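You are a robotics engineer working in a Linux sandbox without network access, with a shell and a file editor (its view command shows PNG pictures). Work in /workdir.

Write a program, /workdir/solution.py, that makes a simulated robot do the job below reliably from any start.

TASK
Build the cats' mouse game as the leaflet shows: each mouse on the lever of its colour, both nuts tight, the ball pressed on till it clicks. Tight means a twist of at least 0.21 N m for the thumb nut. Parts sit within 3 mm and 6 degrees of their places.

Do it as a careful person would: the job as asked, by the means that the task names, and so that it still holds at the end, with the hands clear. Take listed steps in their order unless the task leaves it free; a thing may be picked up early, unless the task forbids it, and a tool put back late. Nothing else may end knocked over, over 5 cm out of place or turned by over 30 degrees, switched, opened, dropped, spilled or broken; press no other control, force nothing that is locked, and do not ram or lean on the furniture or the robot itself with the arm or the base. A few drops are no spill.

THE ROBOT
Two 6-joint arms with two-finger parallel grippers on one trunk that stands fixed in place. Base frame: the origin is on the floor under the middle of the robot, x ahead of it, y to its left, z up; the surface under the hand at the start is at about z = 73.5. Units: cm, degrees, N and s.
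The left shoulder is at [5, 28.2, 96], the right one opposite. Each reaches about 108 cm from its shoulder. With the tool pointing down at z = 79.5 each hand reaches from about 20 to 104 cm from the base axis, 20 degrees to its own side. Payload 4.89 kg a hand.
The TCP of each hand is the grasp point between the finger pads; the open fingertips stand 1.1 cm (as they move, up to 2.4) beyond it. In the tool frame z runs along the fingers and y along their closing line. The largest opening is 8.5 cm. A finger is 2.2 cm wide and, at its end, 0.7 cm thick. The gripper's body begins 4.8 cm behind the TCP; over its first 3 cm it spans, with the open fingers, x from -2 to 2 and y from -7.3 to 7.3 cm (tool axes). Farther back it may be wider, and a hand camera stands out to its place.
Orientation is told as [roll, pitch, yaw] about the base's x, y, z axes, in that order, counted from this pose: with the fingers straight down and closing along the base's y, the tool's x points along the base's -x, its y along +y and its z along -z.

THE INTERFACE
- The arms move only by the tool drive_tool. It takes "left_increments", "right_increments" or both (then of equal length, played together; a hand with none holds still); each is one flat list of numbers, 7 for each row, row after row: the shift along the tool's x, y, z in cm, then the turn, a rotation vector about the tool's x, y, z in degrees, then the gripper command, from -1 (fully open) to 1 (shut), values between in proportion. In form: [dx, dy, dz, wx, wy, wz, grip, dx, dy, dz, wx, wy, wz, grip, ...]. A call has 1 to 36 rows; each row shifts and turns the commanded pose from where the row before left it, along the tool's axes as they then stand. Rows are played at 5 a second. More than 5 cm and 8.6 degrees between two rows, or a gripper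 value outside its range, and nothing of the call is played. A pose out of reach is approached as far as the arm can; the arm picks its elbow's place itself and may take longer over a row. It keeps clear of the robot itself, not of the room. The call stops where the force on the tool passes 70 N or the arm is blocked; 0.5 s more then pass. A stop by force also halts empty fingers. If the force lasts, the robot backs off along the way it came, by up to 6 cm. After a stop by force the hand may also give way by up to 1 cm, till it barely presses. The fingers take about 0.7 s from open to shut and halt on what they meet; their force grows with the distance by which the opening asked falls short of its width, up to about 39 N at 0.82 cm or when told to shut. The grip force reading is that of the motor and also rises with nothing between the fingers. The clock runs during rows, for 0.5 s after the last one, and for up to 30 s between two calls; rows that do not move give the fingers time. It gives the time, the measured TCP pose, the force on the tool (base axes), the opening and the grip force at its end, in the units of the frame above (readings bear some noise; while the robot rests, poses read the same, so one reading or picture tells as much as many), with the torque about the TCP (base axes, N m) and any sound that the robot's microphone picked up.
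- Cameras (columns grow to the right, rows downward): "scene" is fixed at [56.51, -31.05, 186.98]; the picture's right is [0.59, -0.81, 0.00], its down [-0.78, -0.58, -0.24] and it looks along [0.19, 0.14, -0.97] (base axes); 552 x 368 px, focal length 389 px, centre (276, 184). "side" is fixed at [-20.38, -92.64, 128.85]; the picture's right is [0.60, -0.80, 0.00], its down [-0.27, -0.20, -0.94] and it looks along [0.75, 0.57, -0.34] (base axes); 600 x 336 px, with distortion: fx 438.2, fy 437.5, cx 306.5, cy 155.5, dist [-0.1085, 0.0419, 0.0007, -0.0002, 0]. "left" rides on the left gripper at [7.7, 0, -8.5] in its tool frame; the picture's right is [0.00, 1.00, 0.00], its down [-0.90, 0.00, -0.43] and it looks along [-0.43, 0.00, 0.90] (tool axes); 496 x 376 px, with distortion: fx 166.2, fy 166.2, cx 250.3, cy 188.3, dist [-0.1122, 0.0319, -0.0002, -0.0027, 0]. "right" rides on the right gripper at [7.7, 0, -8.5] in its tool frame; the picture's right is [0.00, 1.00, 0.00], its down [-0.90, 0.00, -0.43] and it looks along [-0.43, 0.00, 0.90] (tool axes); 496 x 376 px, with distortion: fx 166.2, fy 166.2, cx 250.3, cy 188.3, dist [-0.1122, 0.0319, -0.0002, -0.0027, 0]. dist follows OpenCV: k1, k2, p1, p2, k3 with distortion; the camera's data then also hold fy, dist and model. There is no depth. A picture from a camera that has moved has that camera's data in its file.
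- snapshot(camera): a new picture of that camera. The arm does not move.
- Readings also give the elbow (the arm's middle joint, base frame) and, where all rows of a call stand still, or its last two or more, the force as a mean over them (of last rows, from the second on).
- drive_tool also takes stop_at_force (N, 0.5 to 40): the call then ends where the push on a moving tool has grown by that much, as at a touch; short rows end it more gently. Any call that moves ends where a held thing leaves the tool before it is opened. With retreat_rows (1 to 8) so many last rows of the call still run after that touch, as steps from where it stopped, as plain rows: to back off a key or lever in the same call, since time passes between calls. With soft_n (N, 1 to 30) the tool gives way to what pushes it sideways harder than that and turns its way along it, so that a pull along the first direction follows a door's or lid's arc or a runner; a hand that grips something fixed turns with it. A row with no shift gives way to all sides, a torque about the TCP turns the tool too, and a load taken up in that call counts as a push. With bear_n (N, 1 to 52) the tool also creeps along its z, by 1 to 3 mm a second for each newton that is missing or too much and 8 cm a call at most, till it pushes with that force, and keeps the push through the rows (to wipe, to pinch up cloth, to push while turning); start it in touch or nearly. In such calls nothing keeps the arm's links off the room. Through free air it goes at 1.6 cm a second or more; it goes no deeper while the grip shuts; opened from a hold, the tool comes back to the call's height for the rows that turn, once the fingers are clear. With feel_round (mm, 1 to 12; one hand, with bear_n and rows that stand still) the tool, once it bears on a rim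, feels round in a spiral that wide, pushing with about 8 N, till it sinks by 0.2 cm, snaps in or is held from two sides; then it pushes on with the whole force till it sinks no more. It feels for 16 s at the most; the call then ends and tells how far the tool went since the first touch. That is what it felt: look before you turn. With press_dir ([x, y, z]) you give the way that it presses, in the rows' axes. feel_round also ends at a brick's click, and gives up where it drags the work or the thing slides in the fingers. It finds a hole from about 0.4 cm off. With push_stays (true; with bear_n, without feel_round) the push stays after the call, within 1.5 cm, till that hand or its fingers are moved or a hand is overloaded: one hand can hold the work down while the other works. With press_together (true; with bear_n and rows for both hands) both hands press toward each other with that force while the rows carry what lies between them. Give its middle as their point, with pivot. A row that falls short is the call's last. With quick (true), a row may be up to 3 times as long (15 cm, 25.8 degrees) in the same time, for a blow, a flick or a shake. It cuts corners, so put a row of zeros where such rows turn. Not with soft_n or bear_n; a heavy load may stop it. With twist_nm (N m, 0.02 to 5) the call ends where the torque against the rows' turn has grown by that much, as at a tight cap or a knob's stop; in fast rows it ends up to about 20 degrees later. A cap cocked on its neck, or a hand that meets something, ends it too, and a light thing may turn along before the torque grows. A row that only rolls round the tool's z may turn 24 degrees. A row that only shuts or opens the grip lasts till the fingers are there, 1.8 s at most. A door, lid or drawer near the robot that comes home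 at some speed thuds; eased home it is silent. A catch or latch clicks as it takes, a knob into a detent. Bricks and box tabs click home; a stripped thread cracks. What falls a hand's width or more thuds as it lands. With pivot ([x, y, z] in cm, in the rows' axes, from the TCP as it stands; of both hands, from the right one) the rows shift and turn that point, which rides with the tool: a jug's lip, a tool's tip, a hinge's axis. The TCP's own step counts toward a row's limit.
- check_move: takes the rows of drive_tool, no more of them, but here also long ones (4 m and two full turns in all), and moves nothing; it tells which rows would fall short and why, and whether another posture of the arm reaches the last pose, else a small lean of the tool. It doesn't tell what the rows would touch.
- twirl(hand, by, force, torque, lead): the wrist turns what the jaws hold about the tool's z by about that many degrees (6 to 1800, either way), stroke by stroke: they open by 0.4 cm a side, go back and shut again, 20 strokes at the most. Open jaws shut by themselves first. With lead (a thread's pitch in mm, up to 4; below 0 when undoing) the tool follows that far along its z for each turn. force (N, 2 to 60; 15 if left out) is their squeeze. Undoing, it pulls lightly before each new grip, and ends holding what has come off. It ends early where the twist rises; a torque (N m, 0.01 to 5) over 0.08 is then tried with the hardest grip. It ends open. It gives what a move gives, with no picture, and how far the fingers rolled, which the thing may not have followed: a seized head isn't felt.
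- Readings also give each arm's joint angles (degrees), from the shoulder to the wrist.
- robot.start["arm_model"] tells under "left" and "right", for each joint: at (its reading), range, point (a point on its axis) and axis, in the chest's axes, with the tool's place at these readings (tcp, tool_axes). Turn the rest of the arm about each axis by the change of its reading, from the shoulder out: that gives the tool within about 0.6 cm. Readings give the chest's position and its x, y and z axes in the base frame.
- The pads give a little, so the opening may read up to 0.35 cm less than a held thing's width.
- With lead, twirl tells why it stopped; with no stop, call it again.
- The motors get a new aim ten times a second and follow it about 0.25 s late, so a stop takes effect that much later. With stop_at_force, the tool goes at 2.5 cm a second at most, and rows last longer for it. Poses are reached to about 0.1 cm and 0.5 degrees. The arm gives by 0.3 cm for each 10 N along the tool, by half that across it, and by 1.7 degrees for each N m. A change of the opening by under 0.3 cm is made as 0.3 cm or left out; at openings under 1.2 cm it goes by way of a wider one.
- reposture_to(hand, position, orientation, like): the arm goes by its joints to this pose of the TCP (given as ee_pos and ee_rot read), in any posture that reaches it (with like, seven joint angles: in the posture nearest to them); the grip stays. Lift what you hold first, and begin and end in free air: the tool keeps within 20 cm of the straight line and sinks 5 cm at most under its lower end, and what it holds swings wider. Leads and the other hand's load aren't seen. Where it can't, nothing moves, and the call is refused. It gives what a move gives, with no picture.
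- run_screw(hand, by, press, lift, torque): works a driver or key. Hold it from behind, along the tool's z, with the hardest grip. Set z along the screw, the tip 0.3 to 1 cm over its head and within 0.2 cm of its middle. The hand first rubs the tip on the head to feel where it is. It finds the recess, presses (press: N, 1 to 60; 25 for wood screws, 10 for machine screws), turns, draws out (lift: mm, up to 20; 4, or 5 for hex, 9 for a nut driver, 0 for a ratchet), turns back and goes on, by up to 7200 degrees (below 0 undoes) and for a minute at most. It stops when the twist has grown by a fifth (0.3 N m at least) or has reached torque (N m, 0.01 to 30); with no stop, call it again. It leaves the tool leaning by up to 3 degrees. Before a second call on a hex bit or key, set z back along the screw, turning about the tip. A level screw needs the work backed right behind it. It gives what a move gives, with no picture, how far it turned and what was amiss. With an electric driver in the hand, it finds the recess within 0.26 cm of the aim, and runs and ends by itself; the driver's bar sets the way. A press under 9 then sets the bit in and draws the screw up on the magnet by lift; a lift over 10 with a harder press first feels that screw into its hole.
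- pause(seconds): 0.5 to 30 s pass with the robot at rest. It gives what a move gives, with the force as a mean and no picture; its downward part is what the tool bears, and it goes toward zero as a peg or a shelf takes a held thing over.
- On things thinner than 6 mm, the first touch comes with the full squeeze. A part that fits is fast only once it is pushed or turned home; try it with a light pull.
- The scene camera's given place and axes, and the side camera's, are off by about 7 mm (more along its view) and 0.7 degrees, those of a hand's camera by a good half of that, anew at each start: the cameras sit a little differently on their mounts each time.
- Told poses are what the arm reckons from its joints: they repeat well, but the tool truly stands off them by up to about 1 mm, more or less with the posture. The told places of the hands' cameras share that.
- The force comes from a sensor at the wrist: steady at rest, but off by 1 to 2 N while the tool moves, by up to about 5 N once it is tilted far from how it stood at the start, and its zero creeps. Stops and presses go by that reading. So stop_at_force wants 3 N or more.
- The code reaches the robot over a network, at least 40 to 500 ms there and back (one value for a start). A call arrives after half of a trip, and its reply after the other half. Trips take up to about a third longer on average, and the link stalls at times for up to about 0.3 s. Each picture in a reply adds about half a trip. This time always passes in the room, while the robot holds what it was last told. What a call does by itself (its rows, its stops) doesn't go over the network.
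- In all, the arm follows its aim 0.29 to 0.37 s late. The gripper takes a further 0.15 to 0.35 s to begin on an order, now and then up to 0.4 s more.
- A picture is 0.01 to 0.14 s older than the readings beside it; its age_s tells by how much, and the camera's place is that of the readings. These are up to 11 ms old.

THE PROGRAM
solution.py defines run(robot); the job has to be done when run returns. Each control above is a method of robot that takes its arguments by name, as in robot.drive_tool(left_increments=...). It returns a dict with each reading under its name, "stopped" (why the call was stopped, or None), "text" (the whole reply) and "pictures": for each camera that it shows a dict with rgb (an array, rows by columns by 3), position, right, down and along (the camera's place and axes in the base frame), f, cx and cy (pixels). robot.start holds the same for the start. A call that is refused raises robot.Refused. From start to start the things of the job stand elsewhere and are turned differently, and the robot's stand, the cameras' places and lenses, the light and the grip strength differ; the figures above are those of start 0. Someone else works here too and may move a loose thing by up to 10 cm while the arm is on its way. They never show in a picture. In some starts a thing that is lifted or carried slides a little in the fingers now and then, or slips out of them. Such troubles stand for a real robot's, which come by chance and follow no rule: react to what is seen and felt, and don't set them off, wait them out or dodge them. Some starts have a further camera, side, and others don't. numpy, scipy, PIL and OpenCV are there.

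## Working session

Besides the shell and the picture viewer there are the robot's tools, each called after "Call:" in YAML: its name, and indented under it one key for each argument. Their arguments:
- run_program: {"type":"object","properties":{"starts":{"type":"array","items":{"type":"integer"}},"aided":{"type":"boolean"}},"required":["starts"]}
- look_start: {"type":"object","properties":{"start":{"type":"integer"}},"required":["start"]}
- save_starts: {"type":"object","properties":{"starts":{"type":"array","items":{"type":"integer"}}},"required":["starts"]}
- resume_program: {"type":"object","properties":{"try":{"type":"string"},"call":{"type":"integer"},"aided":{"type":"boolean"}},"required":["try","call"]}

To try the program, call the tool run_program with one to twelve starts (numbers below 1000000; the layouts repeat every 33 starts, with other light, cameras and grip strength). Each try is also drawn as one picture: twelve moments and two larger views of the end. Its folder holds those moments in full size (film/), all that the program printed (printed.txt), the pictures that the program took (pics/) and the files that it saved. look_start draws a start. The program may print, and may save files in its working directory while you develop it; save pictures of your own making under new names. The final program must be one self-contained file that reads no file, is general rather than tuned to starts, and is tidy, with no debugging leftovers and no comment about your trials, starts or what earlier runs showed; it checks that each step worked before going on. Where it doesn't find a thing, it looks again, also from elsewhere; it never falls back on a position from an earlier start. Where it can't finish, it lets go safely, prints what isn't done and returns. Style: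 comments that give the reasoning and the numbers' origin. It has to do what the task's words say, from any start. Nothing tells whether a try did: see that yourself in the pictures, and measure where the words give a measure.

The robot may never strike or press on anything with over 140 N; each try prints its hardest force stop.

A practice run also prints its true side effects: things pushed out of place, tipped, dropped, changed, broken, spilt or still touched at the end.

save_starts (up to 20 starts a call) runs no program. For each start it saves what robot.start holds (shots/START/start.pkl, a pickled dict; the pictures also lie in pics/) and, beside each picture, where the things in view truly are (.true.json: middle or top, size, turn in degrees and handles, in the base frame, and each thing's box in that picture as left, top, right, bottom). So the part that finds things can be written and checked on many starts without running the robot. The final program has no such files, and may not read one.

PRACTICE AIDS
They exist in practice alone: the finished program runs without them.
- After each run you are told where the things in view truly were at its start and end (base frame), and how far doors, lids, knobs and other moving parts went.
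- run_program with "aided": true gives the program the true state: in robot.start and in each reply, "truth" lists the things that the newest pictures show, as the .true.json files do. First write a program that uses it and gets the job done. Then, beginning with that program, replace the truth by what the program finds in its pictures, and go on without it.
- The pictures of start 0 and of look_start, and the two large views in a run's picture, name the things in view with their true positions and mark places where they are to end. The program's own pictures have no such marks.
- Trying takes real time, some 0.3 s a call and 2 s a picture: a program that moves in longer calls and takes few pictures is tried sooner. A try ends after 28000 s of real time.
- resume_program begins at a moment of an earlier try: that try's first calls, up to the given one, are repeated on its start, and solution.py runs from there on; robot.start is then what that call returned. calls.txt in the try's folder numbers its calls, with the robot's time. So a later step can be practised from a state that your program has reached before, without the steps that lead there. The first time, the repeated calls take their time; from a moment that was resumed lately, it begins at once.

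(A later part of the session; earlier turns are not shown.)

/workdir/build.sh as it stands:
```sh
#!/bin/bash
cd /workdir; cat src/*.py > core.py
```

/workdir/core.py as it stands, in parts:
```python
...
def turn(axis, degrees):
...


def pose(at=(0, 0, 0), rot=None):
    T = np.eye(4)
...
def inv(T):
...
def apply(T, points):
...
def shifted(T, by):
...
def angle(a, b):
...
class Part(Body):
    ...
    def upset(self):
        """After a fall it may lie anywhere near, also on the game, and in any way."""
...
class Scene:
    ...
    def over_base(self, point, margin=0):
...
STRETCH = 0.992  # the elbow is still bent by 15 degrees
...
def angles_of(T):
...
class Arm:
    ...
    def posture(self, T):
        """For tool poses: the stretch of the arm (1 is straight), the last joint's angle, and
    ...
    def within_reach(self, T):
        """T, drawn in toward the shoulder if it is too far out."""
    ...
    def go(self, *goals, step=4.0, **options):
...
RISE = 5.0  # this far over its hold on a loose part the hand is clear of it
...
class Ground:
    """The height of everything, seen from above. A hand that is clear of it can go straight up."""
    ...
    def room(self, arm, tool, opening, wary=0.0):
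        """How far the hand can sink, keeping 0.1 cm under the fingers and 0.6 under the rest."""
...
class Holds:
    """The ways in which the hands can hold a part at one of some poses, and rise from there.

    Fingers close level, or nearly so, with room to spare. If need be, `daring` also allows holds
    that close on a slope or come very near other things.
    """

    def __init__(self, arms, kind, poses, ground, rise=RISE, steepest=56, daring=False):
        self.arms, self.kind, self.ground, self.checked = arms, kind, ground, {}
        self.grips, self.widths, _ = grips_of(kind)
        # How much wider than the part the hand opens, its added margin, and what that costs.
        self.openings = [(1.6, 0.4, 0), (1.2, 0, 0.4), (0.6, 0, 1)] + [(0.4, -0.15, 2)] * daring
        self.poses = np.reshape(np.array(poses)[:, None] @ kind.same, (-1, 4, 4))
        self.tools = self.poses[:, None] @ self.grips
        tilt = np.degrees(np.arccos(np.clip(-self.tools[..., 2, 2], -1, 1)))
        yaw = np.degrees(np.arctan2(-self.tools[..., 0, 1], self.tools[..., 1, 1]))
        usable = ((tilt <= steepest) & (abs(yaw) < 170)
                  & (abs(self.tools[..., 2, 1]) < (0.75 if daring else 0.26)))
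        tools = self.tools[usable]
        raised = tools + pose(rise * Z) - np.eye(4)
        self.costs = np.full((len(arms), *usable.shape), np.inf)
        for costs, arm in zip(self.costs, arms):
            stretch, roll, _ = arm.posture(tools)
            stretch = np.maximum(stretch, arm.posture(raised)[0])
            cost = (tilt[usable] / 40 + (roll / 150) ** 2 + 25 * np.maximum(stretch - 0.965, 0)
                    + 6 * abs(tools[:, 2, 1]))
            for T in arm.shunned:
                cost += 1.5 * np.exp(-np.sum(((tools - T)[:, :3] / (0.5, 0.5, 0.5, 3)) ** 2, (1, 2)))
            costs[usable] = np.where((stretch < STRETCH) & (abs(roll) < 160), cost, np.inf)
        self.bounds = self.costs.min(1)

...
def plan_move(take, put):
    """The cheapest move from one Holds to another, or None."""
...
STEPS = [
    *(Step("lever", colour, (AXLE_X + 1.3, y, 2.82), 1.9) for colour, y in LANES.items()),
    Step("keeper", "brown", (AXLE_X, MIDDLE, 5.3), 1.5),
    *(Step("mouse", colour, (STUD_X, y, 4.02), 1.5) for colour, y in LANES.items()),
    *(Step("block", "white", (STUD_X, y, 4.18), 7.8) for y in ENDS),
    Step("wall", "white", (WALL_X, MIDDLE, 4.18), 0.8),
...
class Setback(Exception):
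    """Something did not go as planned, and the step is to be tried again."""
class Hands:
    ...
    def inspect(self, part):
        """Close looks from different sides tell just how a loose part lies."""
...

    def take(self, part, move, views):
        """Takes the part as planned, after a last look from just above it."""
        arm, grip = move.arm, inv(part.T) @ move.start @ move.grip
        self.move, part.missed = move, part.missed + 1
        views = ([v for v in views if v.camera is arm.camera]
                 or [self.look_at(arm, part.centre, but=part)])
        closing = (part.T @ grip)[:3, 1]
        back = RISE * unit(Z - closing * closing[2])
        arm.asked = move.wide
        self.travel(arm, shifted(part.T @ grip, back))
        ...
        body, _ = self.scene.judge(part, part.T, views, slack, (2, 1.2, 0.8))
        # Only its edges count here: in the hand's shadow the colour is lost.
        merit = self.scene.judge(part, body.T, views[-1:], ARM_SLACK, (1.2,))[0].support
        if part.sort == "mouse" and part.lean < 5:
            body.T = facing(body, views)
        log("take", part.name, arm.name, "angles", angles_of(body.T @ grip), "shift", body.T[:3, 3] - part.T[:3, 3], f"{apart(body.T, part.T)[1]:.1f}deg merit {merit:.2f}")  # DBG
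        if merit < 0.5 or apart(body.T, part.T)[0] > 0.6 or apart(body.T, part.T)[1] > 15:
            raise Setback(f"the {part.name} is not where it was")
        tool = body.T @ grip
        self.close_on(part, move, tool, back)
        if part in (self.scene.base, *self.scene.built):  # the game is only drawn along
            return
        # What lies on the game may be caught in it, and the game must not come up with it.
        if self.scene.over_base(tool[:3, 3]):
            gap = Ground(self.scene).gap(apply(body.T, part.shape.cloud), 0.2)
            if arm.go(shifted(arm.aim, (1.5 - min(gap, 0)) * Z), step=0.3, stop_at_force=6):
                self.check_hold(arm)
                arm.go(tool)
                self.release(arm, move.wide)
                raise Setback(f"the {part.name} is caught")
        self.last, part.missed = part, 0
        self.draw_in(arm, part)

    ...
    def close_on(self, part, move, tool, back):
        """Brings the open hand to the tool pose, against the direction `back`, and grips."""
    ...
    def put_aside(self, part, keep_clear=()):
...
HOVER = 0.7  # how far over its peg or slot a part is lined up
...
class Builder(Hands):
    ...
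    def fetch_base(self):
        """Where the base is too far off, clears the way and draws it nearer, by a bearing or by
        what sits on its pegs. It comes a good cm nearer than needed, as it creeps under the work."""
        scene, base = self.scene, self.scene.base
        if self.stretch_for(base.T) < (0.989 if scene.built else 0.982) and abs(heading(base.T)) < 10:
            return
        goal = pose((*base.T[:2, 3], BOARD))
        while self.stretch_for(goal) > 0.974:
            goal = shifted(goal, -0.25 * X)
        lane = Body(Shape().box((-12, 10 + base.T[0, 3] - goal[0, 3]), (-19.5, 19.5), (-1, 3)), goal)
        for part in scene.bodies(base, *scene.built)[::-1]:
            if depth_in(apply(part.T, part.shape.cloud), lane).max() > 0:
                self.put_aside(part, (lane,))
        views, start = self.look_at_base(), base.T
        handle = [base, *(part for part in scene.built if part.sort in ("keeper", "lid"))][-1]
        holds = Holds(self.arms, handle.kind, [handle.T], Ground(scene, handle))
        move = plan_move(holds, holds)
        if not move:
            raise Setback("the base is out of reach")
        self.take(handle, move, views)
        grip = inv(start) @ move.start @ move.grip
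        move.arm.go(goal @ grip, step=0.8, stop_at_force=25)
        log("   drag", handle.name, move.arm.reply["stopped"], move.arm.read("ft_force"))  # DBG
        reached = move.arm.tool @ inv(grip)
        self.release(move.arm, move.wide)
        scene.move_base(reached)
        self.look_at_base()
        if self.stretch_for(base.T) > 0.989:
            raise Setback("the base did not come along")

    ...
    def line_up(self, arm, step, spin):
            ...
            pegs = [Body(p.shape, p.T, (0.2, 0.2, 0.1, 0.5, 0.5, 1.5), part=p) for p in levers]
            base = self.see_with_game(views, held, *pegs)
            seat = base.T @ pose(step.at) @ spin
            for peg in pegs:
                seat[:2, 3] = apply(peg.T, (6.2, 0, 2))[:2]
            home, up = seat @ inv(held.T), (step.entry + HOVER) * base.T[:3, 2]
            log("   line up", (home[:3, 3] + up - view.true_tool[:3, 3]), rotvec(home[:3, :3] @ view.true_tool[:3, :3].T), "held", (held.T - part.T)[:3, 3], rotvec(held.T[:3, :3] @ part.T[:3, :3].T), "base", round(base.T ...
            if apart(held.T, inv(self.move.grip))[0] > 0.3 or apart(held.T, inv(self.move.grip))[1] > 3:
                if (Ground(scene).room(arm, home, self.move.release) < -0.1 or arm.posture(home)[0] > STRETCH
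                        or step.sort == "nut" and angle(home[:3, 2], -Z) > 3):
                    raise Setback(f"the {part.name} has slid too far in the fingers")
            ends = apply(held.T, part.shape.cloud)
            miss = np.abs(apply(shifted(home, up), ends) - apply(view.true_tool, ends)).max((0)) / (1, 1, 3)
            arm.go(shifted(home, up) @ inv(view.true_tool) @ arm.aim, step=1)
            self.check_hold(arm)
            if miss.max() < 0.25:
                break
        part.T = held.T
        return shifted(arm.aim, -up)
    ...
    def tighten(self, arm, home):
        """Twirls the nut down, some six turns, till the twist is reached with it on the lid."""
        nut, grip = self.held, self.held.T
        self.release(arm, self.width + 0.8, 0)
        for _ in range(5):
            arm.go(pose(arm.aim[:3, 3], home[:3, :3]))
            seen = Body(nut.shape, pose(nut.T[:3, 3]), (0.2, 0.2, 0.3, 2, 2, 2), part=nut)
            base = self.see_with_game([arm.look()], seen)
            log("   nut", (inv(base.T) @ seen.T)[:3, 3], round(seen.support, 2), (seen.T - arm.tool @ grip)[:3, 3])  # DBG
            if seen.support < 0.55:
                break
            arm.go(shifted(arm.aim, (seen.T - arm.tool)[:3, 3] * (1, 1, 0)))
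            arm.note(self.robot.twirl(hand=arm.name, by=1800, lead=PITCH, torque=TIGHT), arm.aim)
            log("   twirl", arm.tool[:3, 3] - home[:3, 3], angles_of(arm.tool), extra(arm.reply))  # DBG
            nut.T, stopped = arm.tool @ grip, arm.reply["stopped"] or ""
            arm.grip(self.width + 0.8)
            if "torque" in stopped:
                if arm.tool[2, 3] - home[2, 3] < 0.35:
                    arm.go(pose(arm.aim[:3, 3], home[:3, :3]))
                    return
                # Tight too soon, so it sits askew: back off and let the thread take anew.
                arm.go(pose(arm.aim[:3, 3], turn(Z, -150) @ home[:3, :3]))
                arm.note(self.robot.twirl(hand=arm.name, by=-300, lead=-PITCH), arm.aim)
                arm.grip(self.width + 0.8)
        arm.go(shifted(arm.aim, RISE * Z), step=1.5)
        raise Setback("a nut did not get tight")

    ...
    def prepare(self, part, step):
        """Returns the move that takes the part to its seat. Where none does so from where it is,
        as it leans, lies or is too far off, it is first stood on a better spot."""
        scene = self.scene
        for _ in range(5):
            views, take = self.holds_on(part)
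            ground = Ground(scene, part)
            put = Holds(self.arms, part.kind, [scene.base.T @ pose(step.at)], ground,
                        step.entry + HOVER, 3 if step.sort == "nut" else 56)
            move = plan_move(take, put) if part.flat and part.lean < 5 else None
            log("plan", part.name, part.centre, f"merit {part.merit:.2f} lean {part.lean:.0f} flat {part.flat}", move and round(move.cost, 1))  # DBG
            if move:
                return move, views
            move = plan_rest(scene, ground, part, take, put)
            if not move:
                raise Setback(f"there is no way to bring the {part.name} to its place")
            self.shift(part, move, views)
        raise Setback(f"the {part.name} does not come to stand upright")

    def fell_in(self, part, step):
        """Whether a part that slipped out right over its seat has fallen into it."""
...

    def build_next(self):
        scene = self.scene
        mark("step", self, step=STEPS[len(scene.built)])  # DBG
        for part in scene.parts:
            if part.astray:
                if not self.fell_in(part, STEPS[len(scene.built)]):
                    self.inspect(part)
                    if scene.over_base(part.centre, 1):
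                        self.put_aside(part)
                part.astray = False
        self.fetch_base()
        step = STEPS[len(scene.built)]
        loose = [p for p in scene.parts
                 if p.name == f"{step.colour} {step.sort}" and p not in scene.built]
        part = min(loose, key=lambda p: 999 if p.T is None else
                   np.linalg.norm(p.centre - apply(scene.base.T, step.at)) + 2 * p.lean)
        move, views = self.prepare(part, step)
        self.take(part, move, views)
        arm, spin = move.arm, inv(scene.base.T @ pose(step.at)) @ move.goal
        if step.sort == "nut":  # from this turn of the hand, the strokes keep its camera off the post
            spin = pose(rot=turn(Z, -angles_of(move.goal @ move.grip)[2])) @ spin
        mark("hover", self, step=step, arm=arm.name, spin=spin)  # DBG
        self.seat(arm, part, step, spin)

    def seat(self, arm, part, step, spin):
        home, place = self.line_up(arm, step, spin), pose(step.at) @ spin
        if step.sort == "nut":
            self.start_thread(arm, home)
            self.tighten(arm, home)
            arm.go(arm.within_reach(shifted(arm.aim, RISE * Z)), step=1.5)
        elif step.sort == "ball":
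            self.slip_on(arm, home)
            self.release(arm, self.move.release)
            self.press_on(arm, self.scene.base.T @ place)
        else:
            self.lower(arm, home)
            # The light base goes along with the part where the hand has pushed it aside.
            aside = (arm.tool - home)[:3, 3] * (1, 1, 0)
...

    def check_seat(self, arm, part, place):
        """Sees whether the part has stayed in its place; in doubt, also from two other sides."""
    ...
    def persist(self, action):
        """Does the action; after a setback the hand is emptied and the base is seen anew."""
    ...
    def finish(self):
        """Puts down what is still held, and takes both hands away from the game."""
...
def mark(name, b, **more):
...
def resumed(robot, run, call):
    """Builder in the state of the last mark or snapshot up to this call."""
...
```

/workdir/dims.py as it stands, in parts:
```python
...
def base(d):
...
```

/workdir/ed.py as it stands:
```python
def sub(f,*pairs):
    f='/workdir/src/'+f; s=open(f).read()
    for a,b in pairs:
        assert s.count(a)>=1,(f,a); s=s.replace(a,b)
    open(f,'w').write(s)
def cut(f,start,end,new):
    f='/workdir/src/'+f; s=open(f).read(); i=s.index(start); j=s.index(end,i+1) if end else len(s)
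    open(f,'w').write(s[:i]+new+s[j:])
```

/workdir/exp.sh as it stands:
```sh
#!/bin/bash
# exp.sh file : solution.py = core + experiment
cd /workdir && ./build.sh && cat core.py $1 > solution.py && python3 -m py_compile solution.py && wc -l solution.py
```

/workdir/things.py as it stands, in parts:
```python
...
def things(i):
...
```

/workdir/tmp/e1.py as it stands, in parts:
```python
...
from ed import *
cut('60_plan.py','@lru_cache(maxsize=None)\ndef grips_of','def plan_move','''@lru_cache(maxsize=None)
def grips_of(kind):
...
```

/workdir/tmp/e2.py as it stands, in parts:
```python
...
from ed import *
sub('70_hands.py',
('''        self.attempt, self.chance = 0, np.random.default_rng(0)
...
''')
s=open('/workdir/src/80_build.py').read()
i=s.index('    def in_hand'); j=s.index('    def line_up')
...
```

```bash
cd /workdir && for r in 036_start78 036_start81 036_start83; do echo "== $r"; grep -n "nut" runs/$r/log.txt | head -1; awk '/===== step .*nut/{f=1} f' runs/$r/log.txt | cut -c1-190 | head -32; done
```

```text
== 036_start78
156:[407] ===== step ('nut', 'brass') t=965
[407] ===== step ('nut', 'brass') t=965
[412] holds brass nut [84.38 40.14 75.15] [ 4.64 38.2   0.74] merit 0.93 lean 0 flat True
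[412] plan brass nut [84.38 40.14 75.15] merit 0.93 lean 0 flat True 0.0
[415] take brass nut left angles [-0.01 -0.04 15.  ] shift [-0.01  0.04  0.01] 0.0deg merit 0.94
[418]    width 2.79 2.8 off [ 0.03 -0.07 -0.04] [ 0.11 -0.34 -0.1 ] F [0.3 0.5 0.4] None
[422]    line up [-0.01 -0.08 -1.32] [0.07 0.15 0.24] held [ 0.    0.06 -0.11] [ 0.04 -0.38  0.  ] base 0.12 [ 0.08  0.32 -0.08] sup [0.78 0.8 ]
[424]    line up [ 0.07  0.   -0.09] [ 0.05  0.08 -0.2 ] held [ 0.02  0.06 -0.13] [ 0.05 -0.43  0.  ] base 0.14 [ 0.08  0.24 -0.08] sup [0.79 0.82]
[428]    thread [0. 0. 0.] 0.82 [-0.17  0.01  0.72]
[432]    nut [ 4.39 15.82 10.01] 0.87 [-0.1  -0.01  0.36]
[434]    twirl [-0.11  0.03  0.18] [  -0.3    0.3 -160.7] ['fingers rolled: 1060.0', 'strokes: 7']
[437]    nut [ 4.46 15.8   9.58] 0.86 [-0.03 -0.02  0.35]
[439]    twirl [-0.06  0.03 -0.05] [ -0.4   1.1 -29.6] ['fingers rolled: 953.0', 'strokes: 8', 'stopped: the twist at the wrist rose to the torque asked for']
[443]    seated [-0.06  0.05  0.08] [ 0.41 -0.18  0.01] off 0.12 sup 0.87 0.79 base [79.64  1.96 74.52] [ 0.09  0.26 -0.14]
[443] ===== step ('nut', 'brass') t=1178
[448] holds brass nut [ 69.85 -28.76  74.24] [ -9.72 -30.74  -0.28] merit 0.83 lean 0 flat True
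[448] plan brass nut [ 69.85 -28.76  74.24] merit 0.83 lean 0 flat True 2.3
[451] take brass nut right angles [-0.02  0.   -0.  ] shift [-0.01  0.02  0.01] 0.0deg merit 0.85
[454]    width 2.73 2.8 off [-0.03  0.02 -0.08] [-0.38 -0.1  -0.1 ] F [-0.7  1.   0.6] None
[454]    draw in [12.93  5.36  2.26] 2.35 5.25
[459]    line up [ 0.01 -0.05 -1.61] [-0.15  0.39  0.12] held [-0.03  0.08 -0.  ] [ 0.03 -0.06  0.  ] base 0.05 [-0.1   0.3  -0.29] sup [0.74 0.84]
[461]    line up [-0.04  0.    0.01] [-0.23 -0.31  0.15] held [-0.02  0.08 -0.01] [ 0.01 -0.06  0.  ] base 0.05 [-0.11  0.32 -0.26] sup [0.74 0.85]
[465]    thread [0. 0. 0.] 0.76 [ 0.2  -0.28  0.68]
[469] SETBACK the base is not where it was
[474] base [76.29  1.54 74.55] [-0.91  0.04  0.57] [0.35 0.37 0.28 0.29 0.33 0.32]
[503] base [78.77  1.39 74.5 ] [-0.06  0.4  -2.55] [0.8]
[503] SETBACK the base was not where it had been
[508] base [78.83  1.34 74.52] [-0.05 -0.03 -2.77] [0.86]
[508] ===== step ('nut', 'brass') t=1324
[515] base [78.93  1.41 74.44] [-0.16  0.07 -2.7 ] [0.8]
[521] base [78.92  1.41 74.44] [-0.19  0.15 -2.72] [0.8]
[521] holds brass nut [83.09 -5.54 84.08] [ 4.47 -6.78  9.63] merit 0.91 lean 0 flat False
[524] take brass nut right angles [ 0.34 -0.31 60.3 ] shift [-0.02  0.01 -0.  ] 0.6deg merit 0.90
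== 036_start81
191:[505] ===== step ('nut', 'brass') t=1186
[505] ===== step ('nut', 'brass') t=1186
[509] holds brass nut [ 77.13 -49.89  75.15] [ -0.26 -41.62   0.37] merit 0.92 lean 0 flat True
[509] plan brass nut [ 77.13 -49.89  75.15] merit 0.92 lean 0 flat True 3.4
[512] take brass nut right angles [ 0.   -0.03 -0.  ] shift [-0.01  0.02  0.  ] 0.0deg merit 0.96
[515]    width 2.81 2.8 off [ 0.   -0.05 -0.02] [-0.1  -0.13  0.1 ] F [-0.8 -0.7 -0.4] None
[519]    line up [ 0.38  0.21 -1.47] [0.04 0.35 0.26] held [ 0.01  0.07 -0.06] [-0.02 -0.28 -0.  ] base 0.11 [-0.27 -0.08 -0.69] sup [0.68 0.86]
[521]    line up [ 0.09 -0.    0.01] [ 0.05  0.17 -0.17] held [ 0.02  0.07 -0.08] [-0.02 -0.25 -0.  ] base 0.13 [-0.23  0.19 -0.68] sup [0.71 0.85]
[525]    thread [0. 0. 0.] 0.84 [ 0.25 -0.15  0.73]
[529] SETBACK the base is not where it was
[533] base [77.41 -8.75 74.5 ] [0.06 0.07 0.97] [0.81]
[533] ===== step ('nut', 'brass') t=1245
[540] base [77.34 -8.78 74.51] [-0.33  0.67  0.94] [0.73]
[546] base [77.46 -8.78 74.48] [-0.1   0.05  1.01] [0.72]
[546] holds brass nut [81.7   7.01 84.07] [ 4.51 15.7   9.62] merit 0.86 lean 2 flat False
[549] take brass nut left angles [-0.94  0.82 14.79] shift [0.   0.02 0.  ] 0.7deg merit 0.90
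[552]    width 2.69 2.8 off [ 0.05  0.   -0.05] [0.04 0.03 0.11] F [0.1 1.1 1.2] None
[556] SETBACK the brass nut is caught
[561] base [77.39 -8.76 74.51] [-0.25 -0.25  1.06] [0.84]
[561] ===== step ('nut', 'brass') t=1313
[568] base [77.37 -8.73 74.49] [-0.17  0.64  1.08] [0.74]
[574] base [77.44 -8.75 74.48] [-0.21 -0.13  1.06] [0.72]
[574] holds brass nut [81.66  7.08 84.08] [ 4.54 15.72  9.65] merit 0.82 lean 1 flat False
[577] take brass nut left angles [ -0.1   -1.34 -45.08] shift [ 0.02  0.01 -0.01] 0.3deg merit 0.89
[580]    width 2.69 2.8 off [ 0.01  0.   -0.01] [-0.19 -0.14  0.28] F [-2.2  0.5  0.8] None
[584] SETBACK the brass nut is caught
[589] base [77.31 -8.73 74.51] [-0.15  0.06  1.  ] [0.82]
[589] ===== step ('nut', 'brass') t=1381
[596] base [77.41 -8.67 74.48] [ 0.   -0.08  1.23] [0.7]
[602] base [77.35 -8.76 74.48] [-0.3   0.6   1.14] [0.73]
[602] holds brass nut [81.62  7.08 84.09] [ 4.48 15.7   9.74] merit 0.87 lean 1 flat False
[605] take brass nut left angles [  0.02  -1.29 -90.21] shift [ 0.01 -0.    0.  ] 0.3deg merit 0.91
[608]    width 2.81 2.8 off [-0.04  0.01  0.03] [0.18 0.01 0.01] F [-0.6  1.4  0.8] None
== 036_start83
157:[422] ===== step ('nut', 'brass') t=1035
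[422] ===== step ('nut', 'brass') t=1035
[427] holds brass nut [87.56 29.15 74.27] [ 6.13 46.88  0.11] merit 0.86 lean 0 flat True
[427] plan brass nut [87.56 29.15 74.27] merit 0.86 lean 0 flat True 3.5
[430] take brass nut left angles [  0.01  -0.04 -75.  ] shift [ 0.02 -0.01  0.02] 0.0deg merit 0.88
[433]    width 2.81 2.8 off [ 0.03 -0.06  0.04] [ 0.29 -0.04  0.3 ] F [-0.5  0.   0.2] None
[437]    line up [ 0.38 -0.27 -1.51] [0.3  0.79 0.11] held [-0.02  0.08 -0.1 ] [ 0.02 -0.31  0.  ] base 0.12 [0.01 0.51 0.41] sup [0.71 0.86]
[439]    line up [ 0.07 -0.05  0.02] [ 0.19  0.15 -0.31] held [-0.01  0.08 -0.11] [-0.  -0.3  0. ] base 0.13 [0.04 0.58 0.39] sup [0.72 0.86]
[443]    thread [0. 0. 0.] 1.24 [ 0.45 -0.04  0.77]
[447]    nut [ 4.3  15.7  10.09] 0.82 [-0.72 -0.4   0.29]
[449]    twirl [-0.3  -0.13  0.02] [  -1.    -0.8 -171. ] ['fingers rolled: 1070.0', 'strokes: 7']
[452]    nut [ 3.77 15.49  9.27] 0.3 [-1.33 -0.3   0.02]
[453] SETBACK a nut did not get tight
[458] base [ 81.15 -17.95  74.51] [-0.03 -0.04  1.78] [0.78]
[458] ===== step ('nut', 'brass') t=1185
[464] base [ 81.1  -17.95  74.51] [-0.17  0.28  1.92] [0.74]
[470] base [ 81.11 -17.9   74.53] [-0.2   0.1   1.93] [0.82]
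[470] holds brass nut [85.04 -2.03 83.71] [ 4.44 15.7   9.24] merit 0.89 lean 0 flat False
[476] take brass nut left angles [-0.93 -5.71  2.61] shift [-0.02  0.01  0.24] 0.9deg merit 0.90
[479]    width 2.75 2.8 off [-0.08  0.08 -0.01] [-0.38 -0.11 -0.11] F [ 0. -2.  0.] None
[483] SETBACK the brass nut is caught
[488] base [ 81.1  -17.92  74.52] [-0.14  0.18  1.94] [0.84]
[488] ===== step ('nut', 'brass') t=1261
[494] base [ 81.08 -17.89  74.49] [-0.16  0.37  2.11] [0.8]
[500] base [ 81.08 -17.87  74.53] [-0.21  0.42  2.11] [0.8]
[500] holds brass nut [85.02 -1.95 83.73] [ 4.46 15.73  9.28] merit 0.89 lean 0 flat False
[503] take brass nut right angles [ 0.17 -5.46 17.79] shift [-0.01 -0.    0.02] 0.4deg merit 0.88
[506]    width 2.81 2.8 off [0.01 0.06 0.  ] [-0.15  0.24  0.21] F [ 1.1 -2.7  2.2] None
[510] SETBACK the brass nut is caught
[514] base [ 81.07 -17.89  74.51] [-0.1  -0.04  2.06] [0.86]
[514] ===== step ('nut', 'brass') t=1316
[520] base [ 81.05 -17.89  74.51] [-0.15  0.26  2.27] [0.8]
[526] base [ 81.01 -17.86  74.55] [-0.21  0.43  2.18] [0.8]
```

```bash
cd /workdir && cp -r src tmp/src_e && grep -n "steepest\|\.take(" src/*.py && cat > tmp/f1.py <<'EOF'
import sys; sys.path.insert(0,'/workdir')
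from ed import *
sub('60_plan.py',
('''    that close on a slope or come very near other things.
    """

    def __init__(self, arms, kind, poses, ground, rise=RISE, steepest=56, daring=False):''',
'''    that close on a slope or come very near other things. `coaxial` allows only those in which a
    roll of the hand turns the part about its own axis.
    """

    def __init__(self, arms, kind, poses, ground, rise=RISE, coaxial=False, daring=False):'''),
('''        usable = ((tilt <= steepest) & (abs(yaw) < 170)
                  & (abs(self.tools[..., 2, 1]) < (0.75 if daring else 0.26)))
''','''        usable = ((tilt < 56) & (abs(yaw) < 170)
                  & (abs(self.tools[..., 2, 1]) < (0.75 if daring else 0.26)))
        if coaxial:
            usable &= np.linalg.norm(self.grips[:, :2, 3], axis=1) < 0.01
'''))
sub('70_hands.py',
('''    def take(self, part, move, views):
        """Takes the part as planned, after a last look from just above it."""''',
'''    def grasp(self, part, move, views):
        """Grips the part as planned, after a last look from just above it."""'''),
('''        tool = body.T @ grip
        self.close_on(part, move, tool, back)
        if part in (self.scene.base, *self.scene.built):  # the game is only drawn along
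            return
        # What lies on the game may be caught in it, and the game must not come up with it.
        if self.scene.over_base(tool[:3, 3]):
            gap = Ground(self.scene).gap(apply(body.T, part.shape.cloud), 0.2)
''','''        self.close_on(part, move, body.T @ grip, back)

    def take(self, part, move, views):
        """Grips a loose part and gets it ready to be carried off."""
        self.grasp(part, move, views)
        arm, tool = move.arm, move.arm.aim
        # What lies on the game may be caught in it, and the game must not come up with it.
        if self.scene.over_base(tool[:3, 3]):
            gap = Ground(self.scene).gap(apply(tool @ part.T, part.shape.cloud), 0.2)
'''))
sub('80_build.py',
('self.take(handle, move, views)','self.grasp(handle, move, views)'),
('''                if (Ground(scene).room(arm, home, self.move.release) < -0.1 or arm.posture(home)[0] > STRETCH
                        or step.sort == "nut" and angle(home[:3, 2], -Z) > 3):
''','''                off_axis = angle(home[:3, 2], -Z) > 3 or abs(held.T[0, 3]) > 0.3
                if (Ground(scene).room(arm, home, self.move.release) < -0.1
                        or arm.posture(home)[0] > STRETCH or step.sort == "nut" and off_axis):
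'''),
('''step.entry + HOVER, 3 if step.sort == "nut" else 56)''','''step.entry + HOVER, coaxial=step.sort == "nut")'''),
('''                if arm.tool[2, 3] - home[2, 3] < 0.35:
                    arm.go(pose(arm.aim[:3, 3], home[:3, :3]))
                    return
''','''                if arm.tool[2, 3] - home[2, 3] < 0.35:
                    arm.go(pose(arm.aim[:3, 3], home[:3, :3]))
                    arm.go(arm.within_reach(shifted(arm.aim, RISE * Z)), step=1.5)
                    return
'''),
('''            self.tighten(arm, home)
            arm.go(arm.within_reach(shifted(arm.aim, RISE * Z)), step=1.5)
''','''            self.tighten(arm, home)
'''),
('''    def build_next(self):
        scene = self.scene
        mark("step", self, step=STEPS[len(scene.built)])  # DBG
        for part in scene.parts:
            if part.astray:
                if not self.fell_in(part, STEPS[len(scene.built)]):
                    self.inspect(part)
                    if scene.over_base(part.centre, 1):
                        self.put_aside(part)
                part.astray = False
''','''    def screwed_on(self, part, step, views):
        """Tightens a nut that a setback has left on its stud; returns whether it was one."""
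        scene, seat = self.scene, self.scene.base.T @ pose(step.at)
        *beside, height = apply(inv(seat), part.T[:3, 3])
        # Up to 1 over its seat it has taken the thread, higher it lies loose; as that is seen only
        # to a mm or two, every third attempt goes by the opposite.
        if (not part.sort == step.sort == "nut" or np.hypot(*beside) > 0.5 or part.lean > 10
                or (height < 1) != (self.attempt % 3 > 0)):
            return False
        part.T, part.flat = pose(part.T[:3, 3]), True
        holds = Holds(self.arms, part.kind, [part.T], Ground(scene, part), coaxial=True)
        move = plan_move(holds, holds)
        if not move:
            return False
        self.grasp(part, move, views)
        part.missed, spin = 0, pose(rot=turn(Z, -angles_of(seat @ move.grip)[2]))
        self.tighten(move.arm, seat @ spin @ move.grip)
        self.check_seat(move.arm, part, pose(step.at) @ spin)
        return True

    def build_next(self):
        scene, step = self.scene, STEPS[len(self.scene.built)]
        mark("step", self, step=step)  # DBG
        for part in scene.parts:
            if part.astray:
                done = self.fell_in(part, step) or self.screwed_on(part, step, self.inspect(part))
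                if not done and scene.over_base(part.centre, 1):
                    self.put_aside(part)
                part.astray = False
                if done:
                    return
'''))
EOF
python3 tmp/f1.py && ./build.sh && python3 -m py_compile core.py && sed -n '/def build_next/,/def seat/p' src/80_build.py
cat > exp/stud.py <<'EOF'
@guarded
def run(robot):
    t = robot.start["time"]
    name, call = min([('036_start78', 508, 1324), ('036_start81', 533, 1245), ('036_start83', 458, 1185)], key=lambda e: abs(e[2] - t))[:2]
    b, st = resumed(robot, name, call)
    for p in b.scene.parts:
        if p.sort == "nut" and p not in b.scene.built and b.scene.over_base(p.centre): p.upset()
    first = [1]
    def step():
        if first: first.pop(); raise Setback("dummy")
        b.build_next()
    while len(b.scene.built) < 15:
        b.persist(step)
    b.finish()
EOF
./exp.sh exp/stud.py
```

```text
src/60_plan.py:120:    def __init__(self, arms, kind, poses, ground, rise=RISE, steepest=56, daring=False):
src/60_plan.py:129:        usable = ((tilt <= steepest) & (abs(yaw) < 170)
src/70_hands.py:312:        self.take(part, move, views)
src/80_build.py:50:        self.take(handle, move, views)
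src/80_build.py:254:        self.take(part, move, views)
    def build_next(self):
        scene, step = self.scene, STEPS[len(self.scene.built)]
        mark("step", self, step=step)  # DBG
        for part in scene.parts:
            if part.astray:
                done = self.fell_in(part, step) or self.screwed_on(part, step, self.inspect(part))
                if not done and scene.over_base(part.centre, 1):
                    self.put_aside(part)
                part.astray = False
                if done:
                    return
        self.fetch_base()
        step = STEPS[len(scene.built)]
        loose = [p for p in scene.parts
                 if p.name == f"{step.colour} {step.sort}" and p not in scene.built]
        part = min(loose, key=lambda p: 999 if p.T is None else
                   np.linalg.norm(p.centre - apply(scene.base.T, step.at)) + 2 * p.lean)
        move, views = self.prepare(part, step)
        self.take(part, move, views)
        arm, spin = move.arm, inv(scene.base.T @ pose(step.at)) @ move.goal
        if step.sort == "nut":  # from this turn of the hand, the strokes keep its camera off the post
            spin = pose(rot=turn(Z, -angles_of(move.goal @ move.grip)[2])) @ spin
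        mark("hover", self, step=step, arm=arm.name, spin=spin)  # DBG
        self.seat(arm, part, step, spin)

    def seat(self, arm, part, step, spin):
2432 solution.py
```

```bash
cd /workdir && cat > tmp/f2.py <<'EOF'
import sys; sys.path.insert(0,'/workdir')
from ed import *
sub('80_build.py',
('''        scene, step = self.scene, STEPS[len(self.scene.built)]
        mark("step", self, step=step)  # DBG
        for part in scene.parts:
            if part.astray:
''','''        scene = self.scene
        mark("step", self, step=STEPS[len(scene.built)])  # DBG
        for part in scene.parts:
            if part.astray:
                step = STEPS[len(scene.built)]
'''))
EOF
python3 tmp/f2.py && ./exp.sh exp/stud.py
```

```text
2433 solution.py
```

Call:
resume_program:
  try: "036_start78"
  call: 508
  aided: true

```text
start 78: the program ran to its end; ended at 1553 s after 38 calls; force stops 0; side effects: none; picture: runs/037_start78/film.png
truly, at the start (base frame, cm): beech base middle [93.7, 2.0, 83.8], turned -90.0 degrees; red lever middle [96.0, 33.8, 75.7], turned -90.0 degrees; red mouse middle [84.3, -19.8, 76.6], turned 124.0 degrees; yellow lever middle [96.0, 26.3, 75.7], turned -90.0 degrees; yellow mouse middle [78.0, 37.3, 76.6], turned -146.0 degrees; green lever middle [96.0, -22.3, 75.7], turned -90.0 degrees; green mouse middle [74.8, -40.8, 76.6], turned 0.0 degrees; blue lever middle [97.7, -28.4, 75.7], turned -92.0 degrees; blue mouse middle [70.2, 27.7, 75.7], turned -53.0 degrees; keeper bar middle [93.8, 46.4, 75.0], turned -7.0 degrees; back wall middle [93.0, -37.5, 77.1], turned 0.0 degrees; side block middle [69.1, 19.4, 76.2], turned -161.0 degrees; side block middle [79.4, 19.8, 77.1], turned 0.0 degrees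; cheese lid middle [77.1, 1.4, 75.0], turned -90.0 degrees; beige sisal drum middle [76.0, 28.0, 76.4], turned -90.0 degrees; teal sisal drum middle [68.5, -15.3, 75.5], turned 91.0 degrees
truly, at the end (base frame, cm): beech base middle [78.9, 1.5, 83.8], turned -93.0 degrees; red lever middle [77.8, 13.5, 78.6], turned -93.0 degrees; red mouse middle [84.0, 13.2, 80.7], turned -90.0 degrees; yellow lever middle [77.6, 8.5, 78.6], turned -92.0 degrees; yellow mouse middle [83.7, 8.2, 80.7], turned -92.0 degrees; green lever middle [77.4, 3.5, 78.6], turned -92.0 degrees; green mouse middle [83.5, 3.3, 80.7], turned -91.0 degrees; blue lever middle [77.1, -1.4, 78.6], turned -93.0 degrees; blue mouse middle [83.3, -1.7, 80.7], turned -94.0 degrees; keeper bar middle [76.1, 6.1, 79.7], turned -93.0 degrees; back wall middle [87.8, 5.6, 78.6], turned 88.0 degrees; side block middle [83.1, -5.6, 78.6], turned 87.0 degrees; side block middle [84.2, 17.1, 78.6], turned -93.0 degrees; cheese lid middle [83.6, 5.7, 82.0], turned -93.0 degrees; beige sisal drum middle [76.0, 28.0, 76.4], turned -90.0 degrees; teal sisal drum middle [84.8, -48.2, 75.5], turned 60.0 degrees
Setback: dummy.
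```

```bash
cd /workdir && cut -c1-200 runs/037_start78/log.txt | tail -22; ls runs | tail -3
```

```text
[508] SETBACK dummy
[512] base [78.87  1.33 74.52] [ 0.02 -0.21 -2.79] [0.84]
[512] ===== step ('nut', 'brass') t=1334
[519] base [78.94  1.42 74.44] [-0.17 -0.08 -2.61] [0.8]
[522] take brass nut right angles [-0.01  0.02 15.  ] shift [ 0.01  0.01 -0.01] 0.0deg merit 0.87
[525]    width 2.79 2.8 off [-0.07  0.04  0.09] [ 0.11 -0.08 -0.  ] F [-0.1 -1.1  0.9] None
[529]    nut [ 4.44 -6.76  9.94] 0.85 [ 0.01 -0.06  0.1 ]
[531]    twirl [0.01 0.04 0.34] [   0.1   -0.1 -130. ] ['fingers rolled: 1030.0', 'strokes: 7']
[534]    nut [ 4.41 -6.75  9.62] 0.91 [-0.12  0.03  0.16]
[536]    twirl [-0.    0.02 -0.02] [  -0.3    0.7 -130.4] ['fingers rolled: 1030.0', 'strokes: 7']
[539]    nut [ 4.39 -6.76  9.29] 0.86 [-0.2   0.01  0.18]
[541]    twirl [ 0.01  0.04 -0.03] [-0.7  0.2  9.2] ['fingers rolled: 38.0', 'strokes: 2', 'stopped: the twist at the wrist rose to the torque asked for']
[545]    seated [-0.02  0.07 -0.02] [0.41 0.21 0.04] off 0.09 sup 0.88 0.80 base [78.87  1.43 74.45] [-0.13  0.35 -2.68]
036_start83
036_start85
037_start78
```

```bash
cd /workdir && ./build.sh && cp core.py solution.py && df -h /workdir | tail -1; nproc
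```

```text
/dev/vda        252G  4.2G   77G   6% /
2
```

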